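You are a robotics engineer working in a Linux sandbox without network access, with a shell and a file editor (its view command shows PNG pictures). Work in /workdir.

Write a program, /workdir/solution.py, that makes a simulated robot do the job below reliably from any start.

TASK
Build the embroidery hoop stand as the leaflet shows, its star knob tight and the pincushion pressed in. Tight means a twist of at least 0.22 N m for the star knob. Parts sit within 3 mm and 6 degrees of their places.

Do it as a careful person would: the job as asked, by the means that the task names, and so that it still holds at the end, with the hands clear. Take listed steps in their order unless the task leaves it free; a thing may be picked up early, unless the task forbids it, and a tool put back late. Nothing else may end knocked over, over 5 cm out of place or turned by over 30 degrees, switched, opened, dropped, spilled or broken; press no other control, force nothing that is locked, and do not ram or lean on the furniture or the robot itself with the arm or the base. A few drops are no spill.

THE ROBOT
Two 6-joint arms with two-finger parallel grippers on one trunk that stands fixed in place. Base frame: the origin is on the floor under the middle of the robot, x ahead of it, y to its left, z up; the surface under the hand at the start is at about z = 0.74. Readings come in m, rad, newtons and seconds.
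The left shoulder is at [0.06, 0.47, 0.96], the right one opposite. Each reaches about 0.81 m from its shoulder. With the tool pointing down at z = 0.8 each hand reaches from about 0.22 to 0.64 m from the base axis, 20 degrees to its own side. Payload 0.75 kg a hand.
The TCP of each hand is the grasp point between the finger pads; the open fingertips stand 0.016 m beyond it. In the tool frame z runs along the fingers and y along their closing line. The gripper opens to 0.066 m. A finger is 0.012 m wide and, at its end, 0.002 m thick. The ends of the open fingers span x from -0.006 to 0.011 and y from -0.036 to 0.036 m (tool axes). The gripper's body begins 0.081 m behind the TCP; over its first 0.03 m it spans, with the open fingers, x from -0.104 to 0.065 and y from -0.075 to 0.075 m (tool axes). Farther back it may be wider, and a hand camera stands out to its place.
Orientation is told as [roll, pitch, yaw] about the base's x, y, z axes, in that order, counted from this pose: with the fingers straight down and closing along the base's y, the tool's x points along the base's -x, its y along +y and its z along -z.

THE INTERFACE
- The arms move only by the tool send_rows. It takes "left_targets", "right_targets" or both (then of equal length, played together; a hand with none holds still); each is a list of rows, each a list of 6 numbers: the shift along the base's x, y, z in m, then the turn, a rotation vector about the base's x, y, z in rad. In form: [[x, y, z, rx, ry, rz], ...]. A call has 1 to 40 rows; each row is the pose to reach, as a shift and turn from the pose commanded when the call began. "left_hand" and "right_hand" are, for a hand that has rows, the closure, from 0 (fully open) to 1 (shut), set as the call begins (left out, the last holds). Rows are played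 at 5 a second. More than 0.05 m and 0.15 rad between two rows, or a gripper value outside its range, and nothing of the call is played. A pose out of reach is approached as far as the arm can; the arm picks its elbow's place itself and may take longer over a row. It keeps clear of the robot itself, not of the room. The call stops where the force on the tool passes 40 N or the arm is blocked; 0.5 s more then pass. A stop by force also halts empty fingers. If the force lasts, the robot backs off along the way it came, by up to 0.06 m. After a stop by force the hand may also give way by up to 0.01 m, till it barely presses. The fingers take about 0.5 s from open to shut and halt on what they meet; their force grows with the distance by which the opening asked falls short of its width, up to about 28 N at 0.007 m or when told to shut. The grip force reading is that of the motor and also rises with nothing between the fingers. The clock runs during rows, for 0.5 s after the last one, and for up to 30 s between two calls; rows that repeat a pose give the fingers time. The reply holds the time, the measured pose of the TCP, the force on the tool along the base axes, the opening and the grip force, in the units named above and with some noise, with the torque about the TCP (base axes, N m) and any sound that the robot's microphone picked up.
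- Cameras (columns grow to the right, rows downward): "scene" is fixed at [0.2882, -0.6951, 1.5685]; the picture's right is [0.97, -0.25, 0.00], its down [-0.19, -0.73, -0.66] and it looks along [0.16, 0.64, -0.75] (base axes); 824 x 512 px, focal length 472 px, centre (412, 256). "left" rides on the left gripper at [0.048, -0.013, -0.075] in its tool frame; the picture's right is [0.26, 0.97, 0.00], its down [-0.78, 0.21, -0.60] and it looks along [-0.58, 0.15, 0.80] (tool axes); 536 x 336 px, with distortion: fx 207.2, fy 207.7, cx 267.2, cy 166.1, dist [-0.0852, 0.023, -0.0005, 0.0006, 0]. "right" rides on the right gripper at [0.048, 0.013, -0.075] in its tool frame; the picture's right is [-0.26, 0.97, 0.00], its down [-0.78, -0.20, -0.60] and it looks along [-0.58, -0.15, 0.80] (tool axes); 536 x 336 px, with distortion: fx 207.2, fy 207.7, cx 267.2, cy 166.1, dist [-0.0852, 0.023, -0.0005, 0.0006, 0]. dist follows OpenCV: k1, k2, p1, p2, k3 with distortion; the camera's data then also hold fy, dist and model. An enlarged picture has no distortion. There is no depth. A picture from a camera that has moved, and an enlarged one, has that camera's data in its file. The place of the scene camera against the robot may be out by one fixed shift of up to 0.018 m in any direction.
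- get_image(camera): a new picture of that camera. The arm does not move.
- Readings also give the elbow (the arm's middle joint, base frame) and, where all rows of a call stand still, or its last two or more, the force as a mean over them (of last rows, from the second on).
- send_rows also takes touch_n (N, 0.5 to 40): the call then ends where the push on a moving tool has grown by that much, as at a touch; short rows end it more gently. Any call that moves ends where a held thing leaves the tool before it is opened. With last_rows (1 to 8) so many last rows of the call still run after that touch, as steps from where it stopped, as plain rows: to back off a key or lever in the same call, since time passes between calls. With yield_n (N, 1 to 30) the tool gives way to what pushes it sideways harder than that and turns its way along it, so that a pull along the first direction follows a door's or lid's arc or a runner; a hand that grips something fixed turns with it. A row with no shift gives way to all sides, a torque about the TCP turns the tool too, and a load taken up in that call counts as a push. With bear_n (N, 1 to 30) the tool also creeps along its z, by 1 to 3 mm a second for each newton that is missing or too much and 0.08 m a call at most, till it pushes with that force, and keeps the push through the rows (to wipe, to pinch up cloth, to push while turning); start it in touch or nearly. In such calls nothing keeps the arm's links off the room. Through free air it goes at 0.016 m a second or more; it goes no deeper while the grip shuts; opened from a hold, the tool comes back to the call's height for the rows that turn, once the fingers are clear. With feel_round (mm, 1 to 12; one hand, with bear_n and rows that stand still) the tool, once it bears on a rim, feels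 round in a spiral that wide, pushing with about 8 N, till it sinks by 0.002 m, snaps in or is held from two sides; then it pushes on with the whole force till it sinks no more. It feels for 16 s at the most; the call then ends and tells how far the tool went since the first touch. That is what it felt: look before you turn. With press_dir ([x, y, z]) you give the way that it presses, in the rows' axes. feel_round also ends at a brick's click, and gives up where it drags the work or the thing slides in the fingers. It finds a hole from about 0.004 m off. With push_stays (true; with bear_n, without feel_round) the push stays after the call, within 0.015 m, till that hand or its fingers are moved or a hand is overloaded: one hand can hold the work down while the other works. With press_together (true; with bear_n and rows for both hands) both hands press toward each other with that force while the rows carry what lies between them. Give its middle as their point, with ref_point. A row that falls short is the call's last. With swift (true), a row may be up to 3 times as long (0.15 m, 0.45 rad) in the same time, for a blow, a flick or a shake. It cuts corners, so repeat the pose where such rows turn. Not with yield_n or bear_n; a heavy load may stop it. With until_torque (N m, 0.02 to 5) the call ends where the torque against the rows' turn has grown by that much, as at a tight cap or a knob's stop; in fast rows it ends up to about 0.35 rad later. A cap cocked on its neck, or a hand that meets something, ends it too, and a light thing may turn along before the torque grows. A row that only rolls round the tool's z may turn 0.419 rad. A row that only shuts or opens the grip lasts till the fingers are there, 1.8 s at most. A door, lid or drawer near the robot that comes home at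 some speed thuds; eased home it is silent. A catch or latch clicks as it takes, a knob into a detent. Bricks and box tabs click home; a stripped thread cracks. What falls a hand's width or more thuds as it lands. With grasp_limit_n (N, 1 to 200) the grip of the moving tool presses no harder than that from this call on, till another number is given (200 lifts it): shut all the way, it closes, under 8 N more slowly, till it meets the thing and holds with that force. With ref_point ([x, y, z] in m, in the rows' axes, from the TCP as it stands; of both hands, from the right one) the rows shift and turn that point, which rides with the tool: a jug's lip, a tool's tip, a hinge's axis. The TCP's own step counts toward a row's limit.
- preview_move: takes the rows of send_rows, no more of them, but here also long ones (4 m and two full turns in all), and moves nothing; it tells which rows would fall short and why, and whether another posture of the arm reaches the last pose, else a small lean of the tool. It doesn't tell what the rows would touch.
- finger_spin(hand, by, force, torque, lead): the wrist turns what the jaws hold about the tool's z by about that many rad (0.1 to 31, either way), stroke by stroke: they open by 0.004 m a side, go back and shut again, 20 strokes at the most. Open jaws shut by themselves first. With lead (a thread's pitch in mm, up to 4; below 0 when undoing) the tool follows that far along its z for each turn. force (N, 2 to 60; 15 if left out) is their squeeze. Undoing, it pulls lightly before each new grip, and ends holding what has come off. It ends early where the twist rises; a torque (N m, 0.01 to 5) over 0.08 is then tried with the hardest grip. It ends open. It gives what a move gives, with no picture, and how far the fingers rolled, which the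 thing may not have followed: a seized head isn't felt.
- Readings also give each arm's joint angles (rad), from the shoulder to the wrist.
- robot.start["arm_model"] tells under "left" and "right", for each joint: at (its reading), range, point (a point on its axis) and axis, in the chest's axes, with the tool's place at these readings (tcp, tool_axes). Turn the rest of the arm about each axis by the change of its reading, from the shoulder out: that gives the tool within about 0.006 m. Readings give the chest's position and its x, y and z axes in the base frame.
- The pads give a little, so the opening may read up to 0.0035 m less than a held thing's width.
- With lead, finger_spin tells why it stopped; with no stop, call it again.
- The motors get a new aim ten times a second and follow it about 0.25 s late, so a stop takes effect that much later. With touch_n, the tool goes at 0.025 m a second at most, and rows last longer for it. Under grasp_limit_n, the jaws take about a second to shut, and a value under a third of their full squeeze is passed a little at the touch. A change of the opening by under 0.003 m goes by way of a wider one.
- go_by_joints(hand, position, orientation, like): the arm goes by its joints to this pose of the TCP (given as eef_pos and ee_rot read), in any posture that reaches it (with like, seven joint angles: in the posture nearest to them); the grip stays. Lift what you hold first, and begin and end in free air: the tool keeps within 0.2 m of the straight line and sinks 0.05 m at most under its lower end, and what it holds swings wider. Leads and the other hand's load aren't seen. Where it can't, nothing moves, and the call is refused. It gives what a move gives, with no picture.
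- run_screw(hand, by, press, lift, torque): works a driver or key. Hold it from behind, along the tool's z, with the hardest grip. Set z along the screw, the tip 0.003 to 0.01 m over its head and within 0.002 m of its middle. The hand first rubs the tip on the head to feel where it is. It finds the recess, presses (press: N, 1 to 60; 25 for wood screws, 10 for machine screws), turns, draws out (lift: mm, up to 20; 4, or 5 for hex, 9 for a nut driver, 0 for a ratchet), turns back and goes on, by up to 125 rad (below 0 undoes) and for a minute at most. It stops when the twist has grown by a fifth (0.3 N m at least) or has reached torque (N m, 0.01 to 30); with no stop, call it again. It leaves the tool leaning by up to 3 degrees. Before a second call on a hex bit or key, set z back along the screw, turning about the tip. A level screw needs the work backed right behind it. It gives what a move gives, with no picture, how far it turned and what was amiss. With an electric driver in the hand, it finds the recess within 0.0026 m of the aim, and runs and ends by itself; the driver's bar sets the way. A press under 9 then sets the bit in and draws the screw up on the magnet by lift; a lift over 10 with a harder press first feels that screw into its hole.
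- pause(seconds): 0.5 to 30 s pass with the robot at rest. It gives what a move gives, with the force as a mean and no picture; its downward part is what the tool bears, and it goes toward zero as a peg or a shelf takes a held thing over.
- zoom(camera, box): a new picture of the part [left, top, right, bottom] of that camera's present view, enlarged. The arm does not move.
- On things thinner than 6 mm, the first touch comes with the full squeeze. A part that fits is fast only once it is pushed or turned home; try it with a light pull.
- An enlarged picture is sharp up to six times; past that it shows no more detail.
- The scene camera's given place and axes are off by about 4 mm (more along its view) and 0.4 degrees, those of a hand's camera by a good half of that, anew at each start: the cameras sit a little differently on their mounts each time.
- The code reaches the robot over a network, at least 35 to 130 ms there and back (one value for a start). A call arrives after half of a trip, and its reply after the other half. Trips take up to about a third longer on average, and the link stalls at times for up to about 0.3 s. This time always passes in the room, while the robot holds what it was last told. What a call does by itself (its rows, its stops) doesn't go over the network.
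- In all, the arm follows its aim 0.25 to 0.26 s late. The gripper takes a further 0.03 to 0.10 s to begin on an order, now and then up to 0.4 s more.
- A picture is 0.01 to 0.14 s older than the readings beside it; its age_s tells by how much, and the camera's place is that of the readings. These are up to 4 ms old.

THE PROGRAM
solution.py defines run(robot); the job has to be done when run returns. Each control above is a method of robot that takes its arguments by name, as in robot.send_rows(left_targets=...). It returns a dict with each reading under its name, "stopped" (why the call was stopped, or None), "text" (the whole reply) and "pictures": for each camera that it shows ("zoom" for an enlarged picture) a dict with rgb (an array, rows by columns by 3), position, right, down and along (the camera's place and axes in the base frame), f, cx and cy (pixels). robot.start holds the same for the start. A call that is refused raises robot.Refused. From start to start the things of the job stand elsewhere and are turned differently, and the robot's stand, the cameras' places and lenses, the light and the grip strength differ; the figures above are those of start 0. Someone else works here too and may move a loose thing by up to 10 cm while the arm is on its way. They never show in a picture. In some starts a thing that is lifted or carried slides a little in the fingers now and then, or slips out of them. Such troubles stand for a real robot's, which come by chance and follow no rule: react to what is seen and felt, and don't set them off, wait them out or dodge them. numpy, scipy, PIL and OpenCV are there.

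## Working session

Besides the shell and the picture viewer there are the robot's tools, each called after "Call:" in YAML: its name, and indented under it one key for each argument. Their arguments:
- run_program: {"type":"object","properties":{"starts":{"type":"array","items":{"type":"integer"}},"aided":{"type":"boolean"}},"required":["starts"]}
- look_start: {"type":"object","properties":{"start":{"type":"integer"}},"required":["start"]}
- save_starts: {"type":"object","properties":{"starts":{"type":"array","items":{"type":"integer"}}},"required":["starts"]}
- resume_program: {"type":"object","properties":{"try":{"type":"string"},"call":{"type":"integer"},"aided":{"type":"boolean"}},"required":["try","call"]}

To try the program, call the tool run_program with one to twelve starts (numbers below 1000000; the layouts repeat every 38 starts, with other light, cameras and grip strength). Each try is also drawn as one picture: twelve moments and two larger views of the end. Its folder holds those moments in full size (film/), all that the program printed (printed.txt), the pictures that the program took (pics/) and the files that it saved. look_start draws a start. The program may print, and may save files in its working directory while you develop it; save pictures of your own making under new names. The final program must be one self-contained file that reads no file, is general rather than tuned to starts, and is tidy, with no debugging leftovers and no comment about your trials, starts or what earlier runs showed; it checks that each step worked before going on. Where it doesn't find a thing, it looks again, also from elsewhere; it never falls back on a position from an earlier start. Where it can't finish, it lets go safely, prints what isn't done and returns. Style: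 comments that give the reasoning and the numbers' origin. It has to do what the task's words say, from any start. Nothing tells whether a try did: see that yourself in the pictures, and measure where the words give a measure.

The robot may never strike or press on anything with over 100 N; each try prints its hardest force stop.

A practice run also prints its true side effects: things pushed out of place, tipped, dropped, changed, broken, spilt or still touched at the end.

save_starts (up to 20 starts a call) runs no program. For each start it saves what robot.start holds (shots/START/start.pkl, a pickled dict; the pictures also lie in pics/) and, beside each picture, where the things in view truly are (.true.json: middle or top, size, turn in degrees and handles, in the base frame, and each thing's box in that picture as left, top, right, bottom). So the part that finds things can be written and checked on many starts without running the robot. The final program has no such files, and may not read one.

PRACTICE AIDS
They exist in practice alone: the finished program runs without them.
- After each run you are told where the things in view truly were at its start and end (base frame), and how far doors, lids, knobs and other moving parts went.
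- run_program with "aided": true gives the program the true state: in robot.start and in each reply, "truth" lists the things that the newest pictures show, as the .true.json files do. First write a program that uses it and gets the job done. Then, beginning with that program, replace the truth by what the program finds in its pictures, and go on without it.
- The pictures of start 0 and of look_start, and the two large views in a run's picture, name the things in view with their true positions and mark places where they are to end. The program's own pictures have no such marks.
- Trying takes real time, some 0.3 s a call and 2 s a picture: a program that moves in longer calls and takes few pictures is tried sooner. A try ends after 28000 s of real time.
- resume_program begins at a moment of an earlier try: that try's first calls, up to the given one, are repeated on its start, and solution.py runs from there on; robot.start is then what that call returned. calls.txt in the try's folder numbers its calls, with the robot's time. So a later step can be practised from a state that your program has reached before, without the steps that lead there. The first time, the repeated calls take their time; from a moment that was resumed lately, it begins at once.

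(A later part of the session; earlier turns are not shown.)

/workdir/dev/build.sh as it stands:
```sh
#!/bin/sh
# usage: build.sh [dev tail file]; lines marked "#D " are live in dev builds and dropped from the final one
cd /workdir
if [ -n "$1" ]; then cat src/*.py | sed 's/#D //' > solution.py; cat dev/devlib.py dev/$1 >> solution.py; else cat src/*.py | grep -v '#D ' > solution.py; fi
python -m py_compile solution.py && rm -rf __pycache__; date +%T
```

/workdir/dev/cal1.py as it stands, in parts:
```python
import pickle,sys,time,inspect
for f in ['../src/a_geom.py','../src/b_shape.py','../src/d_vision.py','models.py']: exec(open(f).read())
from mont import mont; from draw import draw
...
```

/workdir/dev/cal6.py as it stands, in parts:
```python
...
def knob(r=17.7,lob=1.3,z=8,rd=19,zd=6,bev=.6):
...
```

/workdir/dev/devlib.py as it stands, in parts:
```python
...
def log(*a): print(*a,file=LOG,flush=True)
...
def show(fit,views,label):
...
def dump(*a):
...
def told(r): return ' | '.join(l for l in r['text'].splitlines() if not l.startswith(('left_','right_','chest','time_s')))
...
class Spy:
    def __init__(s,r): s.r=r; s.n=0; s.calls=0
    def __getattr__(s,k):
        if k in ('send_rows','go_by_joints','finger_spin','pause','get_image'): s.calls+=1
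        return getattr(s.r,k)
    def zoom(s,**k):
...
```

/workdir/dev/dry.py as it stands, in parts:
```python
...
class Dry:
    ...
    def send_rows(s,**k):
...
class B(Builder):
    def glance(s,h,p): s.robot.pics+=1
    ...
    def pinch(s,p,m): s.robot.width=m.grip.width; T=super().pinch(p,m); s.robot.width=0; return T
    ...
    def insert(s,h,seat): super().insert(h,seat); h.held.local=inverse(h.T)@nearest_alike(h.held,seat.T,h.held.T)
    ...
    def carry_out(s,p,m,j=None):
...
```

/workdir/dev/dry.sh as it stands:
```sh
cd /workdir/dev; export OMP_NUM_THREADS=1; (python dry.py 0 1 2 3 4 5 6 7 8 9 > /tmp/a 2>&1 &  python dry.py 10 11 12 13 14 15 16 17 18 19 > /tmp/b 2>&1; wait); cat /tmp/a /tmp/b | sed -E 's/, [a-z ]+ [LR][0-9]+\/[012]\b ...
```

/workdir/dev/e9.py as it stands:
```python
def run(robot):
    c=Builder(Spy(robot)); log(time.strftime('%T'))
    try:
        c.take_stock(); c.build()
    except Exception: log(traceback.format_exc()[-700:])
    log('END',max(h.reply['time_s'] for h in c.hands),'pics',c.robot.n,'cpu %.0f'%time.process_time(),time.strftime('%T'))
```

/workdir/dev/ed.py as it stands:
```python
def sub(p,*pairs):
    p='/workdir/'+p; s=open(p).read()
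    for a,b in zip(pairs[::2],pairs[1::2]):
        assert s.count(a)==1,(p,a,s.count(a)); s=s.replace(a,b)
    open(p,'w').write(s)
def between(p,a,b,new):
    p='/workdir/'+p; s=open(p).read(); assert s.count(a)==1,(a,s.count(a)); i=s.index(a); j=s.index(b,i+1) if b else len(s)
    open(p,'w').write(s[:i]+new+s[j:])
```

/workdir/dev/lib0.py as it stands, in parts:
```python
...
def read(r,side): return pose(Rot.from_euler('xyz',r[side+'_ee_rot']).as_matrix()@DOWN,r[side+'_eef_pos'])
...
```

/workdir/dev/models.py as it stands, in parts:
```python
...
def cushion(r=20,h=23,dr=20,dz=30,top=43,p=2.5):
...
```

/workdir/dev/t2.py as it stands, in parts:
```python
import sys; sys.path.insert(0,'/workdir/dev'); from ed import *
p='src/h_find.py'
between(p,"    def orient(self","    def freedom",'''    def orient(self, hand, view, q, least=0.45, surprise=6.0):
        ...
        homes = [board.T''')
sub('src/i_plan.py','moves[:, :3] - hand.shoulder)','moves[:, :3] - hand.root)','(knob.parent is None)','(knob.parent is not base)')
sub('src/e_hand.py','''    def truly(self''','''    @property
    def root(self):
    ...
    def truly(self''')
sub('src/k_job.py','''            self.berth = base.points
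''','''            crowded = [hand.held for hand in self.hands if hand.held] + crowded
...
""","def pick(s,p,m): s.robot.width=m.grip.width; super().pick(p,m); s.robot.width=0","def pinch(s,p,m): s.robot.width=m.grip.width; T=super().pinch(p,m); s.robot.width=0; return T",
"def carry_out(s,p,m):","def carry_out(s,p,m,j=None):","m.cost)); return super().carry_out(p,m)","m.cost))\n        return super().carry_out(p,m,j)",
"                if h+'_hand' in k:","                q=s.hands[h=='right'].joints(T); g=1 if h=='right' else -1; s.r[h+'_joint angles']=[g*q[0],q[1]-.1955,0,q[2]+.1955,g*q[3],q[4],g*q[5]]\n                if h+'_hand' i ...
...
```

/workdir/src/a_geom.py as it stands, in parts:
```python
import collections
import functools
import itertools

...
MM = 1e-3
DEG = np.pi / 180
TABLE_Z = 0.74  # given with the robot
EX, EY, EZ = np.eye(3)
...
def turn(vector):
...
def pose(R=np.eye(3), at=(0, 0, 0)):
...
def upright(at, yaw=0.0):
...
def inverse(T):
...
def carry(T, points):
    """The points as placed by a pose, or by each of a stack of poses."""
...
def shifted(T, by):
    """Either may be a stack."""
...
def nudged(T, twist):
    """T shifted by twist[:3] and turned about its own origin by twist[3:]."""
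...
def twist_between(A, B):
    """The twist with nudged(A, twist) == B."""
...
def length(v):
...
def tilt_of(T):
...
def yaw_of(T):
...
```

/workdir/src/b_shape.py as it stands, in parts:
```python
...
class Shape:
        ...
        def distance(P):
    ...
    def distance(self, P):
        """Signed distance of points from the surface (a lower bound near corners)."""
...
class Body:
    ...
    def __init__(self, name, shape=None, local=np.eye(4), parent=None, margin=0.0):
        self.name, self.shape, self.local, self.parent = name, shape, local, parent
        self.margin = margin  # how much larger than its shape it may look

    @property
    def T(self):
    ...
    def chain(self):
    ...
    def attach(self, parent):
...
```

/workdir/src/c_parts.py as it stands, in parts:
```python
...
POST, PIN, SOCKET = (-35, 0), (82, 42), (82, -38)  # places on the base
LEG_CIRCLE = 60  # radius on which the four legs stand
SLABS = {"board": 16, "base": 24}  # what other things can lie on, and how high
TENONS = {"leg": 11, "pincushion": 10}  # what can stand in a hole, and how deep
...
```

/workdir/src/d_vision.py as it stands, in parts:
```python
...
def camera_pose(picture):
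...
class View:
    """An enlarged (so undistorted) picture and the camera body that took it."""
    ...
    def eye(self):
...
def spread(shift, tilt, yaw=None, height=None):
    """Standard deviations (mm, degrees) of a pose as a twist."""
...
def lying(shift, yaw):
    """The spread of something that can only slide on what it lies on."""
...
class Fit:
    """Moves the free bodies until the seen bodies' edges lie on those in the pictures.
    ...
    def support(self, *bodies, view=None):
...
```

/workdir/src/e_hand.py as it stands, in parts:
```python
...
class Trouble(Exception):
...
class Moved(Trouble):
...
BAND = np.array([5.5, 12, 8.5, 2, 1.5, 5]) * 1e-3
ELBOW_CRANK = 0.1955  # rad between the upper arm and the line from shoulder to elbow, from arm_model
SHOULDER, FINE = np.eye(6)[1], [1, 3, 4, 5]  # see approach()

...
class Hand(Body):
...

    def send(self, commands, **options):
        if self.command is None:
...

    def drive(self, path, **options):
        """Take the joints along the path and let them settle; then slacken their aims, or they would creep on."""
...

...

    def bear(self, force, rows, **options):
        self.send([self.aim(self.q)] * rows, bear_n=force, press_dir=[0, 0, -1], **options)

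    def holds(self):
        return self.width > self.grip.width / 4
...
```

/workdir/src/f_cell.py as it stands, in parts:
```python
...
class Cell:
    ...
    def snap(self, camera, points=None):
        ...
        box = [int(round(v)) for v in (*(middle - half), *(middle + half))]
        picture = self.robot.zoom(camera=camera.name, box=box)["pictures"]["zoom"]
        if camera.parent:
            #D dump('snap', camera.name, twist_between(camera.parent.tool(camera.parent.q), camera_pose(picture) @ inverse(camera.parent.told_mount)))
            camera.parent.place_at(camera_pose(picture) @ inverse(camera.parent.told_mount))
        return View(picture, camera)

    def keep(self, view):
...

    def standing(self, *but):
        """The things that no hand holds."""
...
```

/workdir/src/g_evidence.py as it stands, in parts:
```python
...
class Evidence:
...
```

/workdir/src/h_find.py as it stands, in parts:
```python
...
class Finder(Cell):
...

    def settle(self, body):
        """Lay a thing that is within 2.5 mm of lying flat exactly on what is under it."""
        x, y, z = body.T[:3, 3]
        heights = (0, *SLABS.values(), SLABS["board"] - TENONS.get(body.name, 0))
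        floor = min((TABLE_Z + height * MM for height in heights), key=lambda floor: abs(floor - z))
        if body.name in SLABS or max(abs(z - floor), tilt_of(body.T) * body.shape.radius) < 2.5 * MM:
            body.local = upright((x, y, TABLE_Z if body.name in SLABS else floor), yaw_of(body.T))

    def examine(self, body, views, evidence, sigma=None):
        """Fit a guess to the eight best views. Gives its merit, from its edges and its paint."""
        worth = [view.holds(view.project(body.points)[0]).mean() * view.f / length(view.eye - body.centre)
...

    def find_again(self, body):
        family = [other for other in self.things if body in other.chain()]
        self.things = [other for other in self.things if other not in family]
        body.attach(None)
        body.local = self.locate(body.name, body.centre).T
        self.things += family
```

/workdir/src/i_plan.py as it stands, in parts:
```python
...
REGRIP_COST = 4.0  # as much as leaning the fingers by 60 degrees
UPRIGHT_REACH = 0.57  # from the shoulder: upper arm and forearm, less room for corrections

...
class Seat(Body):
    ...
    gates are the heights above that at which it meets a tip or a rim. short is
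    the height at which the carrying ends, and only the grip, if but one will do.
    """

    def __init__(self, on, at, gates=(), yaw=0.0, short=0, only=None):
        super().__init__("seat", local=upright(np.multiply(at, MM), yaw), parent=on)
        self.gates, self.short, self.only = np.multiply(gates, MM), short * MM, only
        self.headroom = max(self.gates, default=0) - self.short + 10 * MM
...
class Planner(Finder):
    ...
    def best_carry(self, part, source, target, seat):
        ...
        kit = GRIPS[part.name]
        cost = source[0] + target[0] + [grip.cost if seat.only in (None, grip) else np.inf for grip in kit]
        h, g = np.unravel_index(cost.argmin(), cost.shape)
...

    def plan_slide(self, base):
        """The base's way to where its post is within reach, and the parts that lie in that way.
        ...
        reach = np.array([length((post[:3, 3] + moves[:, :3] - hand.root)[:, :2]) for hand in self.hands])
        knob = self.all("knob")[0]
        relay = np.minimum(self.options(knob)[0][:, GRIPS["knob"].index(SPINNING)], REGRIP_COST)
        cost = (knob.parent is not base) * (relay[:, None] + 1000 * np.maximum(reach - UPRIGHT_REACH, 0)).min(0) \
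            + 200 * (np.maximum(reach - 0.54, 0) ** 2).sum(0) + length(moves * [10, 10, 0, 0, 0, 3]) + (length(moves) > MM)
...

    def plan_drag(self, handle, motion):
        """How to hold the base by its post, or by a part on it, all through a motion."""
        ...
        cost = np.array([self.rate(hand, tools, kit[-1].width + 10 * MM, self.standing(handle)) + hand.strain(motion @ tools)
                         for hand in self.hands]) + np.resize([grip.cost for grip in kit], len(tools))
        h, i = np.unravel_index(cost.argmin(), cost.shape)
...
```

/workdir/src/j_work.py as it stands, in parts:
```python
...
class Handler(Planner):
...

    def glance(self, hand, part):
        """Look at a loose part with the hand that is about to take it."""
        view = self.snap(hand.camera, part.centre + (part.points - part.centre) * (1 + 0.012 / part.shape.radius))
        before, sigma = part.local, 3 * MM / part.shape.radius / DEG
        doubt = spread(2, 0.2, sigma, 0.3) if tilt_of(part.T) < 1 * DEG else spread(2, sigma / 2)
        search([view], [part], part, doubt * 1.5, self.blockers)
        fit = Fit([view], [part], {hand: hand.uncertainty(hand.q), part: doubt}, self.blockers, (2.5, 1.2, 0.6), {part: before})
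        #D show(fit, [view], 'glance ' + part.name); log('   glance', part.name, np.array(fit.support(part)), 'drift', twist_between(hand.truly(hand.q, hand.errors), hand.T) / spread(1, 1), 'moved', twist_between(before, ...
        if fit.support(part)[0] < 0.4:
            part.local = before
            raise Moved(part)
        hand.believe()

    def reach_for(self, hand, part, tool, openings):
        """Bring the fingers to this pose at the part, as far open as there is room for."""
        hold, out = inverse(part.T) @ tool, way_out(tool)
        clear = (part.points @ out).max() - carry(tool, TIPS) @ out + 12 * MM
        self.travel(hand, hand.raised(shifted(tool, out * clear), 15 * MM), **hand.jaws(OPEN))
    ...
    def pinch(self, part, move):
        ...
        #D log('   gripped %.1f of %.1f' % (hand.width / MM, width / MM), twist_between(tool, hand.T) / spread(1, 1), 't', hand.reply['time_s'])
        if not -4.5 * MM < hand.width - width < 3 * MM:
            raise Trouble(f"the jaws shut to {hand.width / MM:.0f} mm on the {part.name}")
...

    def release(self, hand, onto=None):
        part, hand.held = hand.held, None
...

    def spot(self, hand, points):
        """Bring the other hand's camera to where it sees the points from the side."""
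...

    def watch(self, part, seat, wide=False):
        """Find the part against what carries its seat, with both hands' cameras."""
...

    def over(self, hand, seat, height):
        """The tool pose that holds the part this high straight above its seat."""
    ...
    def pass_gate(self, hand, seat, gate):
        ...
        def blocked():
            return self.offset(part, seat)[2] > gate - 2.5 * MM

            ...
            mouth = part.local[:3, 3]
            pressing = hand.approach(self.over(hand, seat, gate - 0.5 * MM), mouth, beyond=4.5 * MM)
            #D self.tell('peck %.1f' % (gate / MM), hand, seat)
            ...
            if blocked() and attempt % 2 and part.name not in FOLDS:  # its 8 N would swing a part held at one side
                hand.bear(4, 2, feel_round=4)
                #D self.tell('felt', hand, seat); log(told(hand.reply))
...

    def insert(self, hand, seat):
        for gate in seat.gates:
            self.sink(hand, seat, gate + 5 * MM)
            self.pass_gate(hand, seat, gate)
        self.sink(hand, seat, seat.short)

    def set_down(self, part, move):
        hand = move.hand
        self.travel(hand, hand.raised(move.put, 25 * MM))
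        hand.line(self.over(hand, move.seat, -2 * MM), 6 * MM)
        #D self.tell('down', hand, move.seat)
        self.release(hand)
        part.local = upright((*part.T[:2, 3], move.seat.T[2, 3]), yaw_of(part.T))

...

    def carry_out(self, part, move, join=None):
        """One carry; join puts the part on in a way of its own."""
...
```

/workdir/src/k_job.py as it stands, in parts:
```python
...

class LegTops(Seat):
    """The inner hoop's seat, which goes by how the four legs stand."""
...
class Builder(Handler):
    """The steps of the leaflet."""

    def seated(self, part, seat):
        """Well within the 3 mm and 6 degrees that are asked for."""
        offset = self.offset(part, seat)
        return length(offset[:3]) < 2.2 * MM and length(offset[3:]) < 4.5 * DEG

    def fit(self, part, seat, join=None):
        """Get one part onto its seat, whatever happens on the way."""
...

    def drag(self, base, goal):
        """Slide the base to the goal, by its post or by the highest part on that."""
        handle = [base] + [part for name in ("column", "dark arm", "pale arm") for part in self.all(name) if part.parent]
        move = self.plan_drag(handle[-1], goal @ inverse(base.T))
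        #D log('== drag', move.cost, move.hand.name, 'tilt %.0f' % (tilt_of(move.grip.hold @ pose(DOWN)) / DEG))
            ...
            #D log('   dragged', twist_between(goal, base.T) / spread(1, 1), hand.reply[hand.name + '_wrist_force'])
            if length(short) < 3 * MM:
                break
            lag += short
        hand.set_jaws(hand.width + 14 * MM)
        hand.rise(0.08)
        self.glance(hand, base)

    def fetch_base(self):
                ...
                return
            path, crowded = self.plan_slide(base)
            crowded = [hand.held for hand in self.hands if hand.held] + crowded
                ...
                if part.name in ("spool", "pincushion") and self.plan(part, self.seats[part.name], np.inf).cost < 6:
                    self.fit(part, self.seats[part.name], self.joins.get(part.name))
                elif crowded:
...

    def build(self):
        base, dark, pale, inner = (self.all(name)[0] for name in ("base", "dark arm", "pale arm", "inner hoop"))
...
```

```bash
cd /workdir
cat > /tmp/p1.py <<'E'
import sys; sys.path.insert(0,'/workdir/dev')
from ed import *
sub('src/e_hand.py',
'''ELBOW_CRANK = 0.1955''','''STIFFNESS = np.array([150, 330, 300, 60, 140, 15])  # N m/rad, from the joints' give under pressing
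ELBOW_CRANK = 0.1955''')
between('src/e_hand.py','    def send(self','    def drive(self','''    def send(self, commands, may_stop=False, **options):
        """Play the commands, and tell whether the robot stopped them, as it may if so allowed."""
        if self.command is None:
            self.anchor()
        rows, last = [], self.command
        for T in commands:
            twist = twist_between(last, T)
            n = int(max(length(twist[:3]) / 0.048, length(twist[3:]) / 0.145)) + 1
            rows += [nudged(last, twist * (i + 1) / n) for i in range(n)]
            last = T
        while rows:
            twists = (twist_between(self.command, T) for T in rows[:40])
            batch = [twist.tolist() for twist in itertools.takewhile(lambda twist: length(twist[3:]) < 2.95, twists)]
            self.note(self.robot.send_rows(**{self.name + "_targets": batch}, **options))
            self.command, rows, stopped = rows[len(batch) - 1], rows[len(batch):], self.reply["stopped"]
            #D dump('sent', self.name, self.joints(self.command), self.q, self.angles, self.reply[self.name + '_wrist_force'], self.reply[self.name + '_torque'], self.reply['stopped'], options); 'ound' in self.reply['text'] and log('   HEARD', told(self.reply))
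            if stopped or "bear_n" in options:
                self.command = None
            if self.held and not self.holds():
                raise Trouble(f"the {self.held.name} has slipped out of the fingers")
            if stopped and not may_stop:
                raise Trouble(f"the {self.name} arm stopped: {stopped}")
            if stopped:
                return True
        return False

''')
between('src/e_hand.py','    def bear(self','    def holds(self','''    def feel_round(self):
        self.send([self.aim(self.q)] * 2, may_stop=True, bear_n=4, feel_round=4, press_dir=[0, 0, -1])

    def pressing(self, force, roll=0.0):
        """The command that presses the fingers straight down; a mere shift would also push sideways."""
        give = -force * self.jacobian(self.q, TIPS)[2] / STIFFNESS
        return self.aim(self.q + give + roll * ROLL, np.clip(give / 2e-3, -1, 1))

    def push(self, force):
        self.send([self.pressing(force * min(k / 6, 1)) for k in range(1, 12)], may_stop=True)
        #D log('     push %d' % force, self.reply[self.name + '_wrist_force'], self.reply['stopped'], self.T[:3, 3] / MM)
        self.drive([self.q])

    def twist(self, by, step, **options):
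        """Turn clockwise, bearing down with 8 N so that the base grips the table."""
        rolls = np.linspace(0, by, int(abs(by) / step) + 2)
        return self.send([self.pressing(8, roll) for roll in rolls], may_stop=True, **options)

    def torque(self):
        """What resists a clockwise turn."""
        return self.reply[self.name + "_torque"][2]

''')
sub('src/e_hand.py','SHOULDER, FINE = np.eye(6)[1], [1, 3, 4, 5]  # see approach()','SHOULDER, ROLL = np.eye(6)[[1, 5]]\nFINE = [1, 3, 4, 5]  # see approach()')
sub('src/f_cell.py','''        picture = self.robot.zoom(camera=camera.name, box=box)["pictures"]["zoom"]
        if camera.parent:
            #D dump('snap', camera.name, twist_between(camera.parent.tool(camera.parent.q), camera_pose(picture) @ inverse(camera.parent.told_mount)))
            camera.parent.place_at(camera_pose(picture) @ inverse(camera.parent.told_mount))
        return View(picture, camera)
''','''        return View(self.robot.zoom(camera=camera.name, box=box)["pictures"]["zoom"], camera)
''')
between('src/h_find.py','    def settle(self','    def examine(self','''    def settle(self, body):
        """Lay a thing that is within 2.5 mm of lying flat exactly on what is under it, or into its hole."""
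        x, y, z = body.T[:3, 3]
        tenon = TENONS.get(body.name, 0) * MM
        floor = TABLE_Z + max([0] + [SLABS[slab.name] * MM - tenon for slab in self.standing(body)
                                     if slab.name in SLABS and slab.distance([(x, y, TABLE_Z + 8 * MM)])[0] < 0])
        if body.name in SLABS or max(abs(z - floor) - tenon / 4, tilt_of(body.T) * body.shape.radius) < 2.5 * MM:
            body.local = upright((x, y, floor), yaw_of(body.T))

''')
between('src/h_find.py','    def find_again(self',None,'''    def find_again(self, body):
        family, before = self.family(body), body.centre
        self.things = [other for other in self.things if other not in family]
        body.attach(None)
        try:
            body.local = self.locate(body.name, before).T
        finally:
            self.things += family
        if length(body.centre - before) < 3 * MM:  # it was there all along, and only shows poorly
            body.plain *= 0.85


''')
sub('src/a_geom.py','''        self.margin = margin  # how much larger than its shape it may look
''','''        self.margin = margin  # how much larger than its shape it may look
        self.plain = 0.56  # true matches bear out 0.6 to 0.8 of the edges, false ones up to 0.5
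''')
sub('src/f_cell.py','''    def standing(self''','''    def family(self, root):
        return [body for body in self.things if root in body.chain()]

    def standing(self''')
# planning
sub('src/i_plan.py','''    the height at which the carrying ends, and only the grip, if but one will do.''','''    the height at which the fingers have to let go.''',
'''yaw=0.0, short=0, only=None):''','''yaw=0.0, short=0):''',
'''self.gates, self.short, self.only = np.multiply(gates, MM), short * MM, only''','''self.gates, self.short = np.multiply(gates, MM), short * MM''',
'''[grip.cost if seat.only in (None, grip) else np.inf for grip in kit]''','''[grip.cost for grip in kit]''',
'''    def plan_slide(self, base):''','''    def plan_slide(self, base, for_spinning):''',
'''        knob = self.all("knob")[0]
        relay = np.minimum(self.options(knob)[0][:, GRIPS["knob"].index(SPINNING)], REGRIP_COST)
        cost = (knob.parent is not base) * (relay[:, None] + 1000 * np.maximum(reach - UPRIGHT_REACH, 0)).min(0) \\''',
'''        cost = for_spinning * 1000 * np.maximum(reach - UPRIGHT_REACH, 0).min(0) \\''',
'''    def plan_drag(self, handle, motion):''','''    def plan_spin(self, knob):
        """The upright grip on the knob, with the wrist wound back for a stroke."""
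        tools = alike(knob, upright(knob.T[:3, 3])) @ SPINNING.hold
        hand = min(self.hands, key=lambda hand: hand.strain(tools).min())
        tool = tools[np.abs(hand.joints_for(tools)[:, 5] + STROKE).argmin()]
        return Carry(hand.strain(tools).min(), hand, SPINNING, tool, tool, None)

    def plan_hold(self, handle, motion=np.eye(4)):''',
'''UPRIGHT_REACH = 0.57 ''','''STROKE = 2.75  # rad each way, within the wrist's roll
UPRIGHT_REACH = 0.565 ''')
# handling
between('src/j_work.py','    def glance(self','    def reach_for(self','''    def glance(self, hand, part):
        """Look at a part, and at what carries it, with the hand that is about to take it."""
        root = part.chain()[-1]
        family, before, radius = self.family(root), root.local, root.shape.radius
        points = np.vstack([root.points, part.points])
        view = self.snap(hand.camera, root.centre + (points - root.centre) * (1 + 12 * MM / radius))
        sigma = 3 * MM / radius / DEG
        doubt = spread(2, 0.2, sigma, 0.3) if tilt_of(root.T) < 1 * DEG else spread(2, sigma / 2)
        search([view], family, root, doubt * 1.5, self.blockers)
        fit = Fit([view], family, {hand: hand.uncertainty(hand.q), root: doubt}, self.blockers, (2.5, 1.2, 0.6), {root: before})
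        #D show(fit, [view], ''); log('   glance', part.name, np.array(fit.support(*family)) * [100, 1], 'drift', twist_between(hand.truly(hand.q, hand.errors), hand.T) / spread(1, 1), 'moved', twist_between(before, root.local) / spread(1, 1))
        if fit.support(*family)[0] < root.plain:
            root.local = before
            raise Moved(root)
        hand.believe()

''')
between('src/j_work.py','    def release(self','    def spot(self','''    def let_go(self, hand, part):
        hand.set_jaws(hand.width + 14 * MM)
        top = max(body.points[:, 2].max() for body in self.family(part))
        hand.rise(top - carry(hand.T, TIPS)[2] + 15 * MM)

    def release(self, hand, onto=None):
        part, hand.held = hand.held, None
        part.attach(onto)
        self.let_go(hand, part)

''')
between('src/j_work.py','    def watch(self','    def over(self','''    def single_out(self, part, views):
        """Search ever more widely for a part, until it is plainly seen."""
        before, best = part.local, (-1, None)
        for size in (2, 5, 10):
            sigma = spread(size, size * MM / min(part.shape.radius, 0.04) / DEG)
            if size > 2 and part.parent in self.hands:
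                sigma *= [1, 0.2, 1, 0.2, 1, 0.2]  # between the pads it can only slide and swing
            part.local = before
            search(views, [part], part, sigma, self.blockers, (3, 3, 2, 1.5, 0.8, 0.5)[2 * (size == 2):])
            share = Fit(views, [part], {part: spread(1.5, 3)}, self.blockers, (1.5, 0.8)).support(part)[0]
            if share > best[0] + 0.05:
                best = share, part.local
            if share > part.plain:
                break
        part.local = best[1]

    def watch(self, part, seat, wide=False, play=lying(1.5, 0.7)):
        """Find the part against what carries its seat, with both hands' cameras; play is how that may have shifted."""
        ground = seat.chain()[-1]
        built, before = [body for body in self.family(ground) if body is not part], ground.local
        points = np.vstack([ground.points, part.points]) if wide else self.joint_points(part, seat, self.offset(part, seat)[2])
        views = [self.snap(hand.camera, points) for hand in self.hands]
        free = {hand: hand.uncertainty(hand.q) if wide else spread(0.8, 0.15) for hand in self.hands} | {ground: play}
        search(views, built, ground, play * (2.5 if wide else 1.5), self.blockers)
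        fit = Fit(views, built, free, self.blockers, (5, 2.5, 1.2, 0.6)[not wide:], {ground: before})
        if fit.support(*built)[0] < 0.75 * ground.plain:
            #D show(fit, views, ''); log('   ground lost', wide, fit.support(*built))
            ground.local = before
            if wide:
                raise Moved(ground)
            return self.watch(part, seat, True, 2 * play)
        self.single_out(part, views)
        free |= {body: spread(0.3, 0.2, 0.7, 0.1) for body in built if body is not ground} | {part: spread(1.5, 3)}
        fit = Fit(views, built + [part], free, self.blockers, (2, 1.2, 0.8, 0.5))
        #D show(fit, views, ''); log('   watch', 'WIDE' * wide, 'off', self.offset(part, seat) / spread(1, 1), 'sup', np.array([fit.support(*b, view=v)[0] for b in ([part], built) for v in views]), 'slid %.1f' % (length(twist_between(before, ground.local)[:3]) / MM), 'drift', *[twist_between(h.truly(h.q, h.errors), h.T)[:3] / MM for h in self.hands])
        for hand in self.hands:
            hand.believe()
        if fit.support(part)[0] < 0.65 * part.plain:
            raise Trouble(f"the {part.name} is not seen where it should be")
        return self.offset(part, seat)

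''')
sub('src/j_work.py','''> gate - 2.5 * MM''','''> gate - 2.2 * MM''','''beyond=4.5 * MM)''','''beyond=5 * MM)''',
'''hand.bear(4, 2, feel_round=4)''','''hand.feel_round()''',
'''if not -4.5 * MM < hand.width - width < 3 * MM:''','''if not -(3.5 * MM + 0.1 * width) < hand.width - width < 3 * MM:  # the pads give''')
between('src/j_work.py','    def insert(self','    def set_down(self','''    def insert(self, hand, seat):
        part = hand.held
        for _ in range(3):
            for gate in seat.gates:
                self.sink(hand, seat, gate + 5 * MM)
                self.pass_gate(hand, seat, gate)
            self.sink(hand, seat, seat.short)
            # Once it is well past its last gate, it drops home when let go.
            if self.offset(part, seat)[2] < seat.short + 2.5 * MM or self.watch(part, seat)[2] < seat.gates[-1] - 4 * MM:
                return
        raise Trouble(f"the {part.name} jams")

''')
between('src/j_work.py','    def carry_out(self',None,'''    def carry_out(self, part, move):
        #D move.hand and log('== carry', part.name, 'cost %.1f' % move.cost, move.hand.name, 'tilt %.0f' % (tilt_of(move.grip.hold @ pose(DOWN)) / DEG), 'from', part.T[:3, 3], 'to', move.seat.T[:3, 3], 'gates' * len(move.seat.gates[:1]), 'call', self.robot.calls, 't', self.robot.t)
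        hand, seat = move.hand, move.seat
        if move.cost == np.inf:
            raise Lost(f"no hand gets the {part.name} to its place")
        if hand.held is None:
            self.pick(part, move)
        if seat.parent is None:
            return self.set_down(part, move)
        self.bring(part, move)
        self.insert(hand, seat)
        self.release(hand, seat.parent)
        part.local = inverse(seat.parent.T) @ nearest_alike(part, seat.T, part.T)
        self.check(hand, part, seat)

    def check(self, hand, part, seat):
        """Look how a part sits; if it is not seen, look again from elsewhere."""
        try:
            return self.watch(part, seat)
        except Trouble:
            hand.rise(0.04)
            self.spot(hand, self.joint_points(part, seat, 0))
            return self.watch(part, seat, wide=True)

    def recover(self, part, trouble):
        """Get the hands clear, and look for whatever is no longer known to be where it was."""
        #D log('TROUBLE', trouble, 't', self.robot.t)
        for hand in self.hands:
            if hand.held and not hand.holds():
                hand.held.attach(None)
                hand.held = None
            if hand.held is None:
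                hand.set_jaws(hand.width + 14 * MM)
            hand.rise(0.05)
        lost = trouble.body if isinstance(trouble, Moved) else part
        if lost.parent not in self.hands:
            self.find_again(lost)


''')
between('src/k_job.py','    def fit(self','    def drag(self','''    def fit(self, part, seat):
        """Get one part onto its seat, whatever happens on the way."""
        trouble = None
        for attempt in range(9):
            if part.parent not in self.hands and self.seated(part, seat):
                part.attach(seat.parent)
                return
            try:
                if part.parent in self.hands and not isinstance(trouble, Moved):
                    self.carry_out(part, self.plan_aside(part, ()))  # for a fresh grip
                if part.parent not in self.hands:
                    part.attach(None)
                    self.fetch_base()
                if part.parent is not seat.parent:
                    move = self.plan(part, seat, REGRIP_COST * (1 + attempt))
                    if move.cost > 12 and part.name.endswith("arm") and self.options(part)[0].min() > 4:
                        self.shove(part)
                    else:
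                        self.carry_out(part, move)
                trouble = None
            except Trouble as error:
                trouble = error
                self.recover(part, trouble)
        raise Lost(f"the {part.name} did not go on")

    def secure(self, part, action, efforts):
        """Make a part fast on its seat, with one effort after another until it is."""
        for effort in efforts:
            try:
                self.fetch_base()
                if action(part, self.seats[part.name], effort):
                    return
            except Trouble as trouble:
                self.recover(self.base, trouble)
        raise Lost(f"the {part.name} did not come fast")

    def press_in(self, cushion, seat, force):
        """Press the pincushion down, then pull by 8 mm: if it is fast, the base comes along."""
        move = self.plan_hold(cushion)
        hand = move.hand
        #D log('== press', force, move.cost, hand.name, 'tilt %.0f' % (tilt_of(move.grip.hold @ pose(DOWN)) / DEG), 'call', self.robot.calls, 't', self.robot.t)
        self.pinch(cushion, move)
        home = hand.T
        self.spot(hand, self.joint_points(cushion, seat, 0))
        hand.push(force)
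        hand.line(shifted(home, 8 * MM * EZ), 3 * MM)
        #D log('     pulled', (hand.T - home)[:3, 3] / MM, hand.reply[hand.name + '_wrist_force'])
        try:
            gap = self.watch(cushion, seat, wide=True, play=spread(1.5, 1, 0.7, 2))[2]
        finally:
            hand.line(home, 3 * MM)
            self.settle(self.base)
            cushion.local = seat.local
        self.let_go(hand, cushion)
        return gap < 2 * MM

    def tighten(self, knob, seat, torque):
        """Screw the knob down stroke by stroke, then nip it up."""
        move = self.plan_spin(knob)
        hand = move.hand
        #D log('== tighten', torque, move.cost, hand.name, 'call', self.robot.calls, 't', self.robot.t)
        self.retire(self.other(hand))
        self.pinch(knob, move)
        snug, lead = False, 0
        for _ in range(40):
            if hand.q[5] > STROKE - 0.1:
                hand.drive([hand.q])
                hand.set_jaws(SPINNING.width + 14 * MM)
                hand.drive(np.linspace(hand.q, hand.q - (STROKE + hand.q[5]) * ROLL, 4)[1:])
                hand.set_jaws(0)
                lead = 0
            before = hand.q[5]
            if snug:
                hand.twist(lead + 0.02, 0.05)
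                lead += before + 0.02 - hand.q[5]
            else:
                snug = hand.twist(STROKE - before, 0.14, until_torque=0.15)
            #D log('     twist', snug, 'q6 %.0f -> %.0f lead %.0f' % (before / MM, hand.q[5] / MM, lead / MM), 'tq %.0f' % (hand.torque() * 100), 'F', hand.reply[hand.name + '_wrist_force'], (hand.T - move.pick)[:3, 3] / MM, 'w %.1f' % (hand.width / MM), hand.reply['stopped'], 't', self.robot.t)
            #D if not snug and _ > 9: break
            if snug and abs(hand.torque()) > torque:
                break
        tight = abs(hand.torque()) > torque
        hand.drive([hand.q])
        self.let_go(hand, knob)
        home = Seat(self.base, (*POST, 80))
        knob.local = home.local
        self.spot(hand, self.joint_points(knob, home, 0))
        return self.watch(knob, home, wide=True, play=lying(3, 3))[2] < 1.5 * MM and tight

''')
sub('src/k_job.py','self.plan_drag(','self.plan_hold(','''            if length(short) < 3 * MM:
                break
            lag += short
        hand.set_jaws(hand.width + 14 * MM)
        hand.rise(0.08)
''','''            if length(short) < 4 * MM:
                break
            lag += 0.7 * short
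        self.let_go(hand, base)
''','self.plan_slide(base)','self.plan_slide(base, "knob tight" in self.undone)',
'''self.fit(part, self.seats[part.name], self.joins.get(part.name))''','''self.fit(part, self.seats[part.name])''',
'''    """The steps of the leaflet."""

''','''    """The steps of the leaflet."""

    def __init__(self, robot):
        super().__init__(robot)
        self.undone, self.seats = list(STEPS), {}
        self.base = self.berth = None

''','''class LegTops(Seat):''','''STEPS = ["spool", "pincushion", "pincushion pressed", "column", "dark arm", "pale arm", "washer", "knob",
         "knob tight", "legs", "inner hoop", "outer hoop"]  # in the leaflet's order


class LegTops(Seat):''')
between('src/k_job.py','    def build(self',None,'''    def fit_legs(self):
        """The holes farthest from the hand that brings the legs come first, so that no leg stands in its way."""
        legs = self.all("leg")
        holes = [Seat(arm, (x, 0, 3), [TENONS["leg"]])
                 for arm in self.all("dark arm") + self.all("pale arm") for x in (LEG_CIRCLE, -LEG_CIRCLE)]
        shoulder = min((hand.shoulder for hand in self.hands), key=lambda at: length(at - legs[0].centre))
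        for hole in sorted(holes, key=lambda hole: -length(hole.T[:3, 3] - shoulder)):
            legs.sort(key=lambda leg: -self.options(leg)[0].min())
            self.fit(legs.pop(), hole)

    def do(self, step):
        if step == "pincushion pressed":
            self.secure(self.all("pincushion")[0], self.press_in, PUSHES)
        elif step == "knob tight":
            self.secure(self.all("knob")[0], self.tighten, TORQUES)
        elif step == "legs":
            self.fit_legs()
        elif step == "outer hoop":  # its clamp goes to the base's long side by the pincushion
            inner = self.all("inner hoop")[0]
            self.fit(self.all(step)[0], Seat(inner, (0, 0, 3), [14], yaw_of(self.base.T) - yaw_of(inner.T), short=9))
        else:
            self.fit(self.all(step)[0], self.seats[step])

    def build(self):
        base = self.base = self.all("base")[0]
        self.seats = {
            "spool": Seat(base, (*PIN, 24), [30]),
            "pincushion": Seat(base, (*SOCKET, 14.7), [9.3]),
            "column": Seat(base, (*POST, 24), [67, 49]),
            "dark arm": Seat(base, (*POST, 60), [31, 13]),
            "pale arm": Seat(self.all("dark arm")[0], 0, [24, 14, 7], np.pi / 2),
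            "washer": Seat(base, (*POST, 74), [17.2]),
            "knob": Seat(base, (*POST, 86.8), [4.4]),  # where its thread meets the stud's
            "inner hoop": LegTops(base, self.all("leg")),
        }
        for step in STEPS:
            self.do(step)
            self.undone.remove(step)

    def stand_down(self):
        """Put down what is still held, and take the hands away."""
        for hand in self.hands:
            with contextlib.suppress(Trouble, Lost, self.robot.Refused):
                if hand.held and hand.holds():
                    self.carry_out(hand.held, self.plan_aside(hand.held, ()))
            with contextlib.suppress(Trouble, self.robot.Refused):
                hand.held = None
                hand.set_jaws(hand.width + 14 * MM)
                self.retire(hand)


def run(robot):
    builder = Builder(robot)
    try:
        builder.take_stock()
        builder.build()
        print("The stand is built.")
    except (Trouble, Lost, robot.Refused) as error:
        print(f"Giving up, as {error}. Not done: {', '.join(builder.undone)}.")
    finally:
        builder.stand_down()
''')
sub('src/k_job.py','''# in the leaflet's order
''','''# in the leaflet's order
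PUSHES = (12, 20, 28, 34)
TORQUES = (0.42, 0.42, 0.42)
''')
sub('src/a_geom.py','import collections\n','import collections\nimport contextlib\n')
sub('dev/devlib.py','''        if k in ('send_rows','go_by_joints','finger_spin','pause','get_image'): s.calls+=1
        return getattr(s.r,k)''','''        if k not in ('send_rows','go_by_joints','finger_spin','pause','get_image'): return getattr(s.r,k)
        def f(**a):
            if s.t>s.limit: s.limit+=60; raise Lost('out of dev time')
            s.calls+=1; r=getattr(s.r,k)(**a); s.t=r.get('time_s',s.t); return r
        return f''','s.calls=0','s.calls=0; s.t=0; s.limit=1e9')
E
python /tmp/p1.py && grep -n "def spread" -A8 src/d_vision.py && cat dev/dry.py dev/dry.sh && grep -n "place_at" src/*.py
```

```text
Traceback (most recent call last):
  File "/tmp/p1.py", line 87, in <module>
    sub('src/a_geom.py','''        self.margin = margin  # how much larger than its shape it may look
    ~~~^^^^^^^^^^^^^^^^^^^^^^^^^^^^^^^^^^^^^^^^^^^^^^^^^^^^^^^^^^^^^^^^^^^^^^^^^^^^^^^^^^^^^^^^^^^^^^
  File "/workdir/dev/ed.py", line 4, in sub
    assert s.count(a)==1,(p,a,s.count(a)); s=s.replace(a,b)
           ^^^^^^^^^^^^^
AssertionError: ('/workdir/src/a_geom.py', '        self.margin = margin  # how much larger than its shape it may look\n', 0)
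```

```bash
cd /workdir && python - <<'E'
s=open('/tmp/p1.py').read()
i=s.index("sub('src/a_geom.py','''        self.margin")
open('/tmp/p2.py','w').write("import sys; sys.path.insert(0,'/workdir/dev')\nfrom ed import *\n"+s[i:].replace("sub('src/a_geom.py','''        self.margin","sub('src/b_shape.py','''        self.margin",1))
E
python /tmp/p2.py && grep -n "def spread" -A10 src/d_vision.py && cat dev/dry.py dev/dry.sh && grep -n "place_at" src/*.py
```

```text
163:def spread(shift, tilt, yaw=None, height=None):
164-    """Standard deviations (mm, degrees) of a pose as a twist."""
165-    return np.r_[np.array([shift, shift, shift if height is None else height]) * MM,
166-                 np.array([tilt, tilt, tilt if yaw is None else yaw]) * DEG]
167-
168-
169-def lying(shift, yaw):
170-    """The spread of something that can only slide on what it lies on."""
171-    return spread(shift, 0.03, yaw, 0.05)
172-
173-
"""Kinematic dry run of the job on the true layouts (no physics, no pictures)."""
from top import *
import __main__, common
def bodies(s):
    out=[]
    tr=[t for t in truth(s) if t['name'] in KIND]
    for t in tr: out.append(true_body(t)); out[-1].t=t; out[-1].merit=1
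    if s==16: out.append(Body('board',SHAPES['board'],upright((.49,-.30,TABLE_Z),-np.pi/2))); out[-1].t=dict(tilt=0)
    boards=[b for b in out if b.name=='board']
    for b in out:
        if b.t['tilt']>3:
            best=None; bd=min(boards,key=lambda x:length(x.centre-b.centre)); P=b.shape.points
            for a in np.arange(0,360,3)*DEG:
                R=turn(heading(a)*b.t['tilt']*DEG)@b.T[:3,:3]; Q=P@R.T
                at=np.array(b.t['centre'])-R@b.shape.centre; at[2]=TABLE_Z-Q[:,2].min()
                d=bd.distance(Q+at).min()
                if best is None or d>best[0]: best=d,pose(R,at)
            b.local=best[1]
    return out
class Dry:
    class Refused(Exception): pass
    def __init__(s,start):
        s.start=pickle.load(open(f'/workdir/shots/{start}/start.pkl','rb')); s.r=dict(s.start,stopped=None,text='twist'); s.calls=s.pics=0
    def T(s,h): return pose(Rotation.from_euler('xyz',s.r[h+'_ee_rot']).as_matrix()@DOWN,s.r[h+'_eef_pos'])
    def send_rows(s,**k):
        s.r=dict(s.r); s.calls+=1
        for h in ('left','right'):
            if h+'_targets' in k:
                rows=np.array(k[h+'_targets']); T=nudged(s.T(h),rows[-1]); s.r['time_s']+=.2*len(rows)+.6
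                s.r[h+'_eef_pos']=T[:3,3]; s.r[h+'_ee_rot']=Rotation.from_matrix(T[:3,:3]@DOWN).as_euler('xyz')
                q=s.hands[h=='right'].joints(T); g=1 if h=='right' else -1; s.r[h+'_joint angles']=[g*q[0],q[1]-.1955,0,q[2]+.1955,g*q[3],q[4],g*q[5]]
                if h+'_hand' in k: s.r[h+'_gripper_width']=OPEN*(1-k[h+'_hand']) if k[h+'_hand']<1 else s.width
        return s.r
    def go_by_joints(s,**k): return s.r
    finger_spin=pause=go_by_joints
Hand.aim=lambda s,q,way=0: s.tool(q)
class B(Builder):
    def glance(s,h,p): s.robot.pics+=1
    def watch(s,p,seat,wide=False,**k): s.robot.pics+=2; return s.offset(p,seat)
    def pinch(s,p,m): s.robot.width=m.grip.width; T=super().pinch(p,m); s.robot.width=0; return T
    def find_again(s,b): b.local=upright((*b.centre[:2],TABLE_Z),yaw_of(b.T)); s.story.append('SHOVE')
    def insert(s,h,seat): super().insert(h,seat); h.held.local=inverse(h.T)@nearest_alike(h.held,seat.T,h.held.T)
    press_in=screw_on=insert
    def carry_out(s,p,m,j=None):
        if m.hand: s.story.append('%s%s %s%.0f/%.0f'%(p.name[:6],'' if m.seat.parent and s.all('base')[0] in m.seat.chain() else '*',m.hand.name[0].upper(),tilt_of(m.grip.hold@pose(DOWN))/DEG,m.cost))
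        return super().carry_out(p,m,j)
    def plan_slide(s,b):
        r=super().plan_slide(b); P=carry(r[0][-1].T,np.r_[POST,0]*MM); s.story.append('slide %s %s'%(twist_between(b.T,r[0][-1].T)[[0,1,5]],np.array([length((P-h.shoulder)[:2]) for h in s.hands]))); return r
if __name__=='__main__':
  for st in [int(a) for a in sys.argv[1:] if a!='-v']:
    r=Dry(st); r.width=0; c=B(r); r.hands=c.hands; c.story=[]; c.things=bodies(st); c.fence(); c.mark_leg_board(); t=time.time()
    c.brink=np.array([min(min(b.points[:,0].min() for b in c.things)-.003,np.mean([b.centre[0] for b in c.all('board')])-.19),0])
    try: c.build()
    except Lost as e: c.story.append('LOST '+str(e))
    print(st,'t=%.0f calls %d pics %d cpu %.0f:'%(r.r['time_s'],r.calls,r.pics,time.time()-t),', '.join(c.story),flush=True)
cd /workdir/dev; export OMP_NUM_THREADS=1; (python dry.py 0 1 2 3 4 5 6 7 8 9 > /tmp/a 2>&1 &  python dry.py 10 11 12 13 14 15 16 17 18 19 > /tmp/b 2>&1; wait); cat /tmp/a /tmp/b | sed -E 's/, [a-z ]+ [LR][0-9]+\/[012]\b//g; s/calls [0-9]+ pics [0-9]+//'
src/e_hand.py:171:    def place_at(self, read):
src/e_hand.py:191:        self.place_at(pose(axes, reply[self.name + "_eef_pos"]))
```

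```bash
cd /workdir && python - <<'E'
import sys; sys.path.insert(0,'/workdir/dev')
from ed import *
sub('src/k_job.py','''        hand.line(shifted(home, 8 * MM * EZ), 3 * MM)
        #D log('     pulled', (hand.T - home)[:3, 3] / MM, hand.reply[hand.name + '_wrist_force'])
        try:
            gap''','''        cushion.parent, cushion.local = hand, inverse(home) @ cushion.T
        try:
            hand.line(shifted(home, 7 * MM * EZ), 3 * MM)
            #D log('     pulled', (hand.T - home)[:3, 3] / MM, hand.reply[hand.name + '_wrist_force'])
            gap''','''            hand.line(home, 3 * MM)
            self.settle(self.base)
            cushion.local = seat.local
''','''            #D log('     base', tilt_of(self.base.T) / DEG, (self.base.T[2, 3] - TABLE_Z) / MM)
            cushion.parent, cushion.local = self.base, seat.local
            self.settle(self.base)
            hand.drive([hand.q, resting])
''','''        home = hand.T
''','''        home, resting = hand.T, hand.q
''','then pull by 8 mm','then pull by 7 mm')
sub('dev/dry.py','''    press_in=screw_on=insert
    def carry_out(s,p,m,j=None):''','''    def press_in(s,*a): super().press_in(*a); return True
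    def tighten(s,*a): s.story.append('spin %.1f'%s.plan_spin(a[0]).cost); super().tighten(*a); return True
    def carry_out(s,p,m):''','carry_out(p,m,j)','carry_out(p,m)','def plan_slide(s,b):','def plan_slide(s,b,f):','plan_slide(b);','plan_slide(b,f);')
open('dev/e9.py','w').write('''

class Dev(Builder):
    def do(s,step):
        s.robot.limit=min(s.robot.t+(400 if step in('legs','spool','knob tight') else 220),LIMIT)
        try: super().do(step)
        except Exception as e:
            log('FAILED',step,repr(e) if isinstance(e,(Lost,Trouble)) else traceback.format_exc()[-700:])
            if s.robot.t>LIMIT or step in('column','dark arm','pale arm','legs','inner hoop'): raise Lost('skip')
            s.stand_down()
LIMIT=1200
def run(robot):
    global TORQUES
    if int(robot.start['left_eef_pos'][0]*1e4)%4==0: TORQUES=(.9,.42)
    c=Dev(Spy(robot)); log(time.strftime('%T'))
    try:
        c.take_stock(); c.build()
    except (Lost,Trouble) as e: log('GAVE UP',repr(e))
    except Exception: log(traceback.format_exc()[-700:])
    c.robot.limit=1e9; c.stand_down()
    log('END',c.robot.t,'calls',c.robot.calls,'pics',c.robot.n,'cpu %.0f'%time.process_time(),time.strftime('%T'))
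''')
E
sh dev/dry.sh; python - <<'E'
import pickle
print([s for s in range(20) if int(pickle.load(open(f'/workdir/shots/{s}/start.pkl','rb'))['left_eef_pos'][0]*1e4)%4==0])
E
```

```text
Traceback (most recent call last):
  File "/workdir/dev/dry.py", line 54, in <module>
    try: c.build()
         ~~~~~~~^^
  File "/workdir/src/k_job.py", line 210, in build
    self.do(step)
    ~~~~~~~^^^^^^
  File "/workdir/src/k_job.py", line 195, in do
    self.fit(self.all(step)[0], self.seats[step])
    ~~~~~~~~^^^^^^^^^^^^^^^^^^^^^^^^^^^^^^^^^^^^^
  File "/workdir/src/k_job.py", line 48, in fit
    self.fetch_base()
    ~~~~~~~~~~~~~~~^^
  File "/workdir/src/k_job.py", line 167, in fetch_base
    self.carry_out(part, move)
    ~~~~~~~~~~~~~~^^^^^^^^^^^^
  File "/workdir/dev/dry.py", line 47, in carry_out
    return super().carry_out(p,m)
           ~~~~~~~~~~~~~~~~~^^^^^
  File "/workdir/src/j_work.py", line 229, in carry_out
    #D move.hand and log('== carry', part.name, 'cost %.1f' % move.cost, move.hand.name, 'tilt %.0f' % (tilt_of(move.grip.hold @ pose(DOWN)) / DEG), 'from', part.T[:3, 3], 'to', move.seat.T[:3, 3], 'gates' * len(move.seat.gates[:1]), 'call', self.robot.calls, 't', self.robot.t)
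AttributeError: 'Dry' object has no attribute 't'. Did you mean: 'T'?
Traceback (most recent call last):
  File "/workdir/dev/dry.py", line 54, in <module>
    try: c.build()
         ~~~~~~~^^
  File "/workdir/src/k_job.py", line 210, in build
    self.do(step)
    ~~~~~~~^^^^^^
  File "/workdir/src/k_job.py", line 195, in do
    self.fit(self.all(step)[0], self.seats[step])
    ~~~~~~~~^^^^^^^^^^^^^^^^^^^^^^^^^^^^^^^^^^^^^
  File "/workdir/src/k_job.py", line 48, in fit
    self.fetch_base()
    ~~~~~~~~~~~~~~~^^
  File "/workdir/src/k_job.py", line 161, in fetch_base
    self.fit(part, self.seats[part.name])
    ~~~~~~~~^^^^^^^^^^^^^^^^^^^^^^^^^^^^^
  File "/workdir/src/k_job.py", line 54, in fit
    self.carry_out(part, move)
    ~~~~~~~~~~~~~~^^^^^^^^^^^^
  File "/workdir/dev/dry.py", line 47, in carry_out
    return super().carry_out(p,m)
           ~~~~~~~~~~~~~~~~~^^^^^
  File "/workdir/src/j_work.py", line 229, in carry_out
    #D move.hand and log('== carry', part.name, 'cost %.1f' % move.cost, move.hand.name, 'tilt %.0f' % (tilt_of(move.grip.hold @ pose(DOWN)) / DEG), 'from', part.T[:3, 3], 'to', move.seat.T[:3, 3], 'gates' * len(move.seat.gates[:1]), 'call', self.robot.calls, 't', self.robot.t)
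AttributeError: 'Dry' object has no attribute 't'. Did you mean: 'T'?
[0, 1, 5, 8, 12]
```

```bash
cd /workdir && sed -i 's/s.calls=s.pics=0/s.calls=s.pics=s.t=0/' dev/dry.py && sh dev/dry.sh 2>&1 | cut -c1-330
```

```text
0 t=853  cpu 9: slide [-0.07  0.01  0.49] [0.54 0.66], dark a* L0/3, slide [-0.07  0.01  0.49] [0.54 0.66], spin 0.0, leg R50/3
1 t=849  cpu 9: slide [-0.12  0.01 -0.  ] [0.58 0.55], slide [-0.12  0.01 -0.  ] [0.58 0.55], column R50/5, SHOVE, spin 0.0
2 t=868  cpu 11: slide [-0.13 -0.02  0.49] [0.65 0.56], column* L0/1, slide [-0.13 -0.02  0.49] [0.65 0.56], knob* R0/3, slide [-0.13 -0.02  0.49] [0.65 0.56], spin 0.2
3 t=72  cpu 2: slide [-0.15 -0.    0.  ] [0.53 0.59], pincus L80/inf, LOST no hand gets the pincushion to its place
4 t=802  cpu 7: slide [-0.09 -0.01  0.  ] [0.68 0.56], dark a L40/3, spin 0.3
5 t=826  cpu 7: slide [-0.12  0.01  0.  ] [0.56 0.6 ], spin 0.1
6 t=885  cpu 8: slide [-0.04  0.01  0.24] [0.56 0.67], spin 0.2, leg R50/3, leg R40/3, outer * R0/6
7 t=239  cpu 33: slide [-0.07 -0.01  0.  ] [0.56 0.64], SHOVE, slide [-0.07 -0.01  0.  ] [0.56 0.64], SHOVE, slide [-0.07 -0.01  0.  ] [0.56 0.64], SHOVE, slide [-0.07 -0.01  0.  ] [0.56 0.64], SHOVE, slide [-0.07 -0.01  0.  ] [0.56 0.64], SHOVE, slide [-0.07 -0.01  0.  ] [0.56 0.64], SHOVE, slide [-0.07 -0.01  0.  ] [0.56 0.64]
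8 t=835  cpu 9: slide [ 0.  0. -0.] [0.54 0.68], spool* R0/4, spin 0.0, leg R50/3, leg R50/3
9 t=832  cpu 7: slide [-0.14  0.08  0.24] [0.56 0.63], spin 0.2
10 t=816  cpu 9: slide [-0.09  0.01 -0.49] [0.56 0.61], pincus R50/4, slide [-0.09  0.01 -0.49] [0.56 0.61], pale a L0/3, spin 0.3
11 t=626  cpu 7: slide [-0.1   0.01 -0.49] [0.55 0.79], column* R10/4, knob* R10/4, spin 0.0, leg L80/inf, LOST no hand gets the leg to its place
12 t=833  cpu 7: slide [-0.08 -0.02 -0.  ] [0.55 0.57], knob R40/5, spin 0.1
13 t=790  cpu 7: slide [-0.09 -0.03  0.  ] [0.56 0.6 ], spin 0.2
14 t=905  cpu 17: slide [-0.16 -0.04 -0.24] [0.62 0.57], column* L0/1, slide [-0.16 -0.04 -0.24] [0.62 0.57], washer* L10/2, slide [-0.16 -0.04 -0.24] [0.62 0.57], knob* R0/2, slide [-0.16 -0.04 -0.24] [0.62 0.57], spin 0.3
15 t=936  cpu 11: slide [-0.09 -0.    0.  ] [0.55 0.64], pale a* L0/3, slide [-0.09 -0.    0.  ] [0.55 0.64], washer R40/4, spin 0.0, outer * R0/5
16 t=875  cpu 12: slide [-0.09  0.02  0.  ] [0.56 0.61], washer* L0/2, slide [-0.09  0.02  0.  ] [0.56 0.61], knob* R30/2, slide [-0.09  0.02  0.  ] [0.56 0.61], column R50/4, spin 0.3, outer  R10/3
17 t=834  cpu 7: slide [-0.04  0.    0.24] [0.56 0.63], spin 0.3
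18 t=816  cpu 7: slide [-0.01 -0.04 -0.  ] [0.65 0.56], dark a L40/3, spin 0.2
19 t=808  cpu 7: slide [-0.08 -0.    0.  ] [0.56 0.59], spin 0.2
```

```bash
cd /workdir && sh dev/build.sh e9.py
```

```text
21:07:27
```

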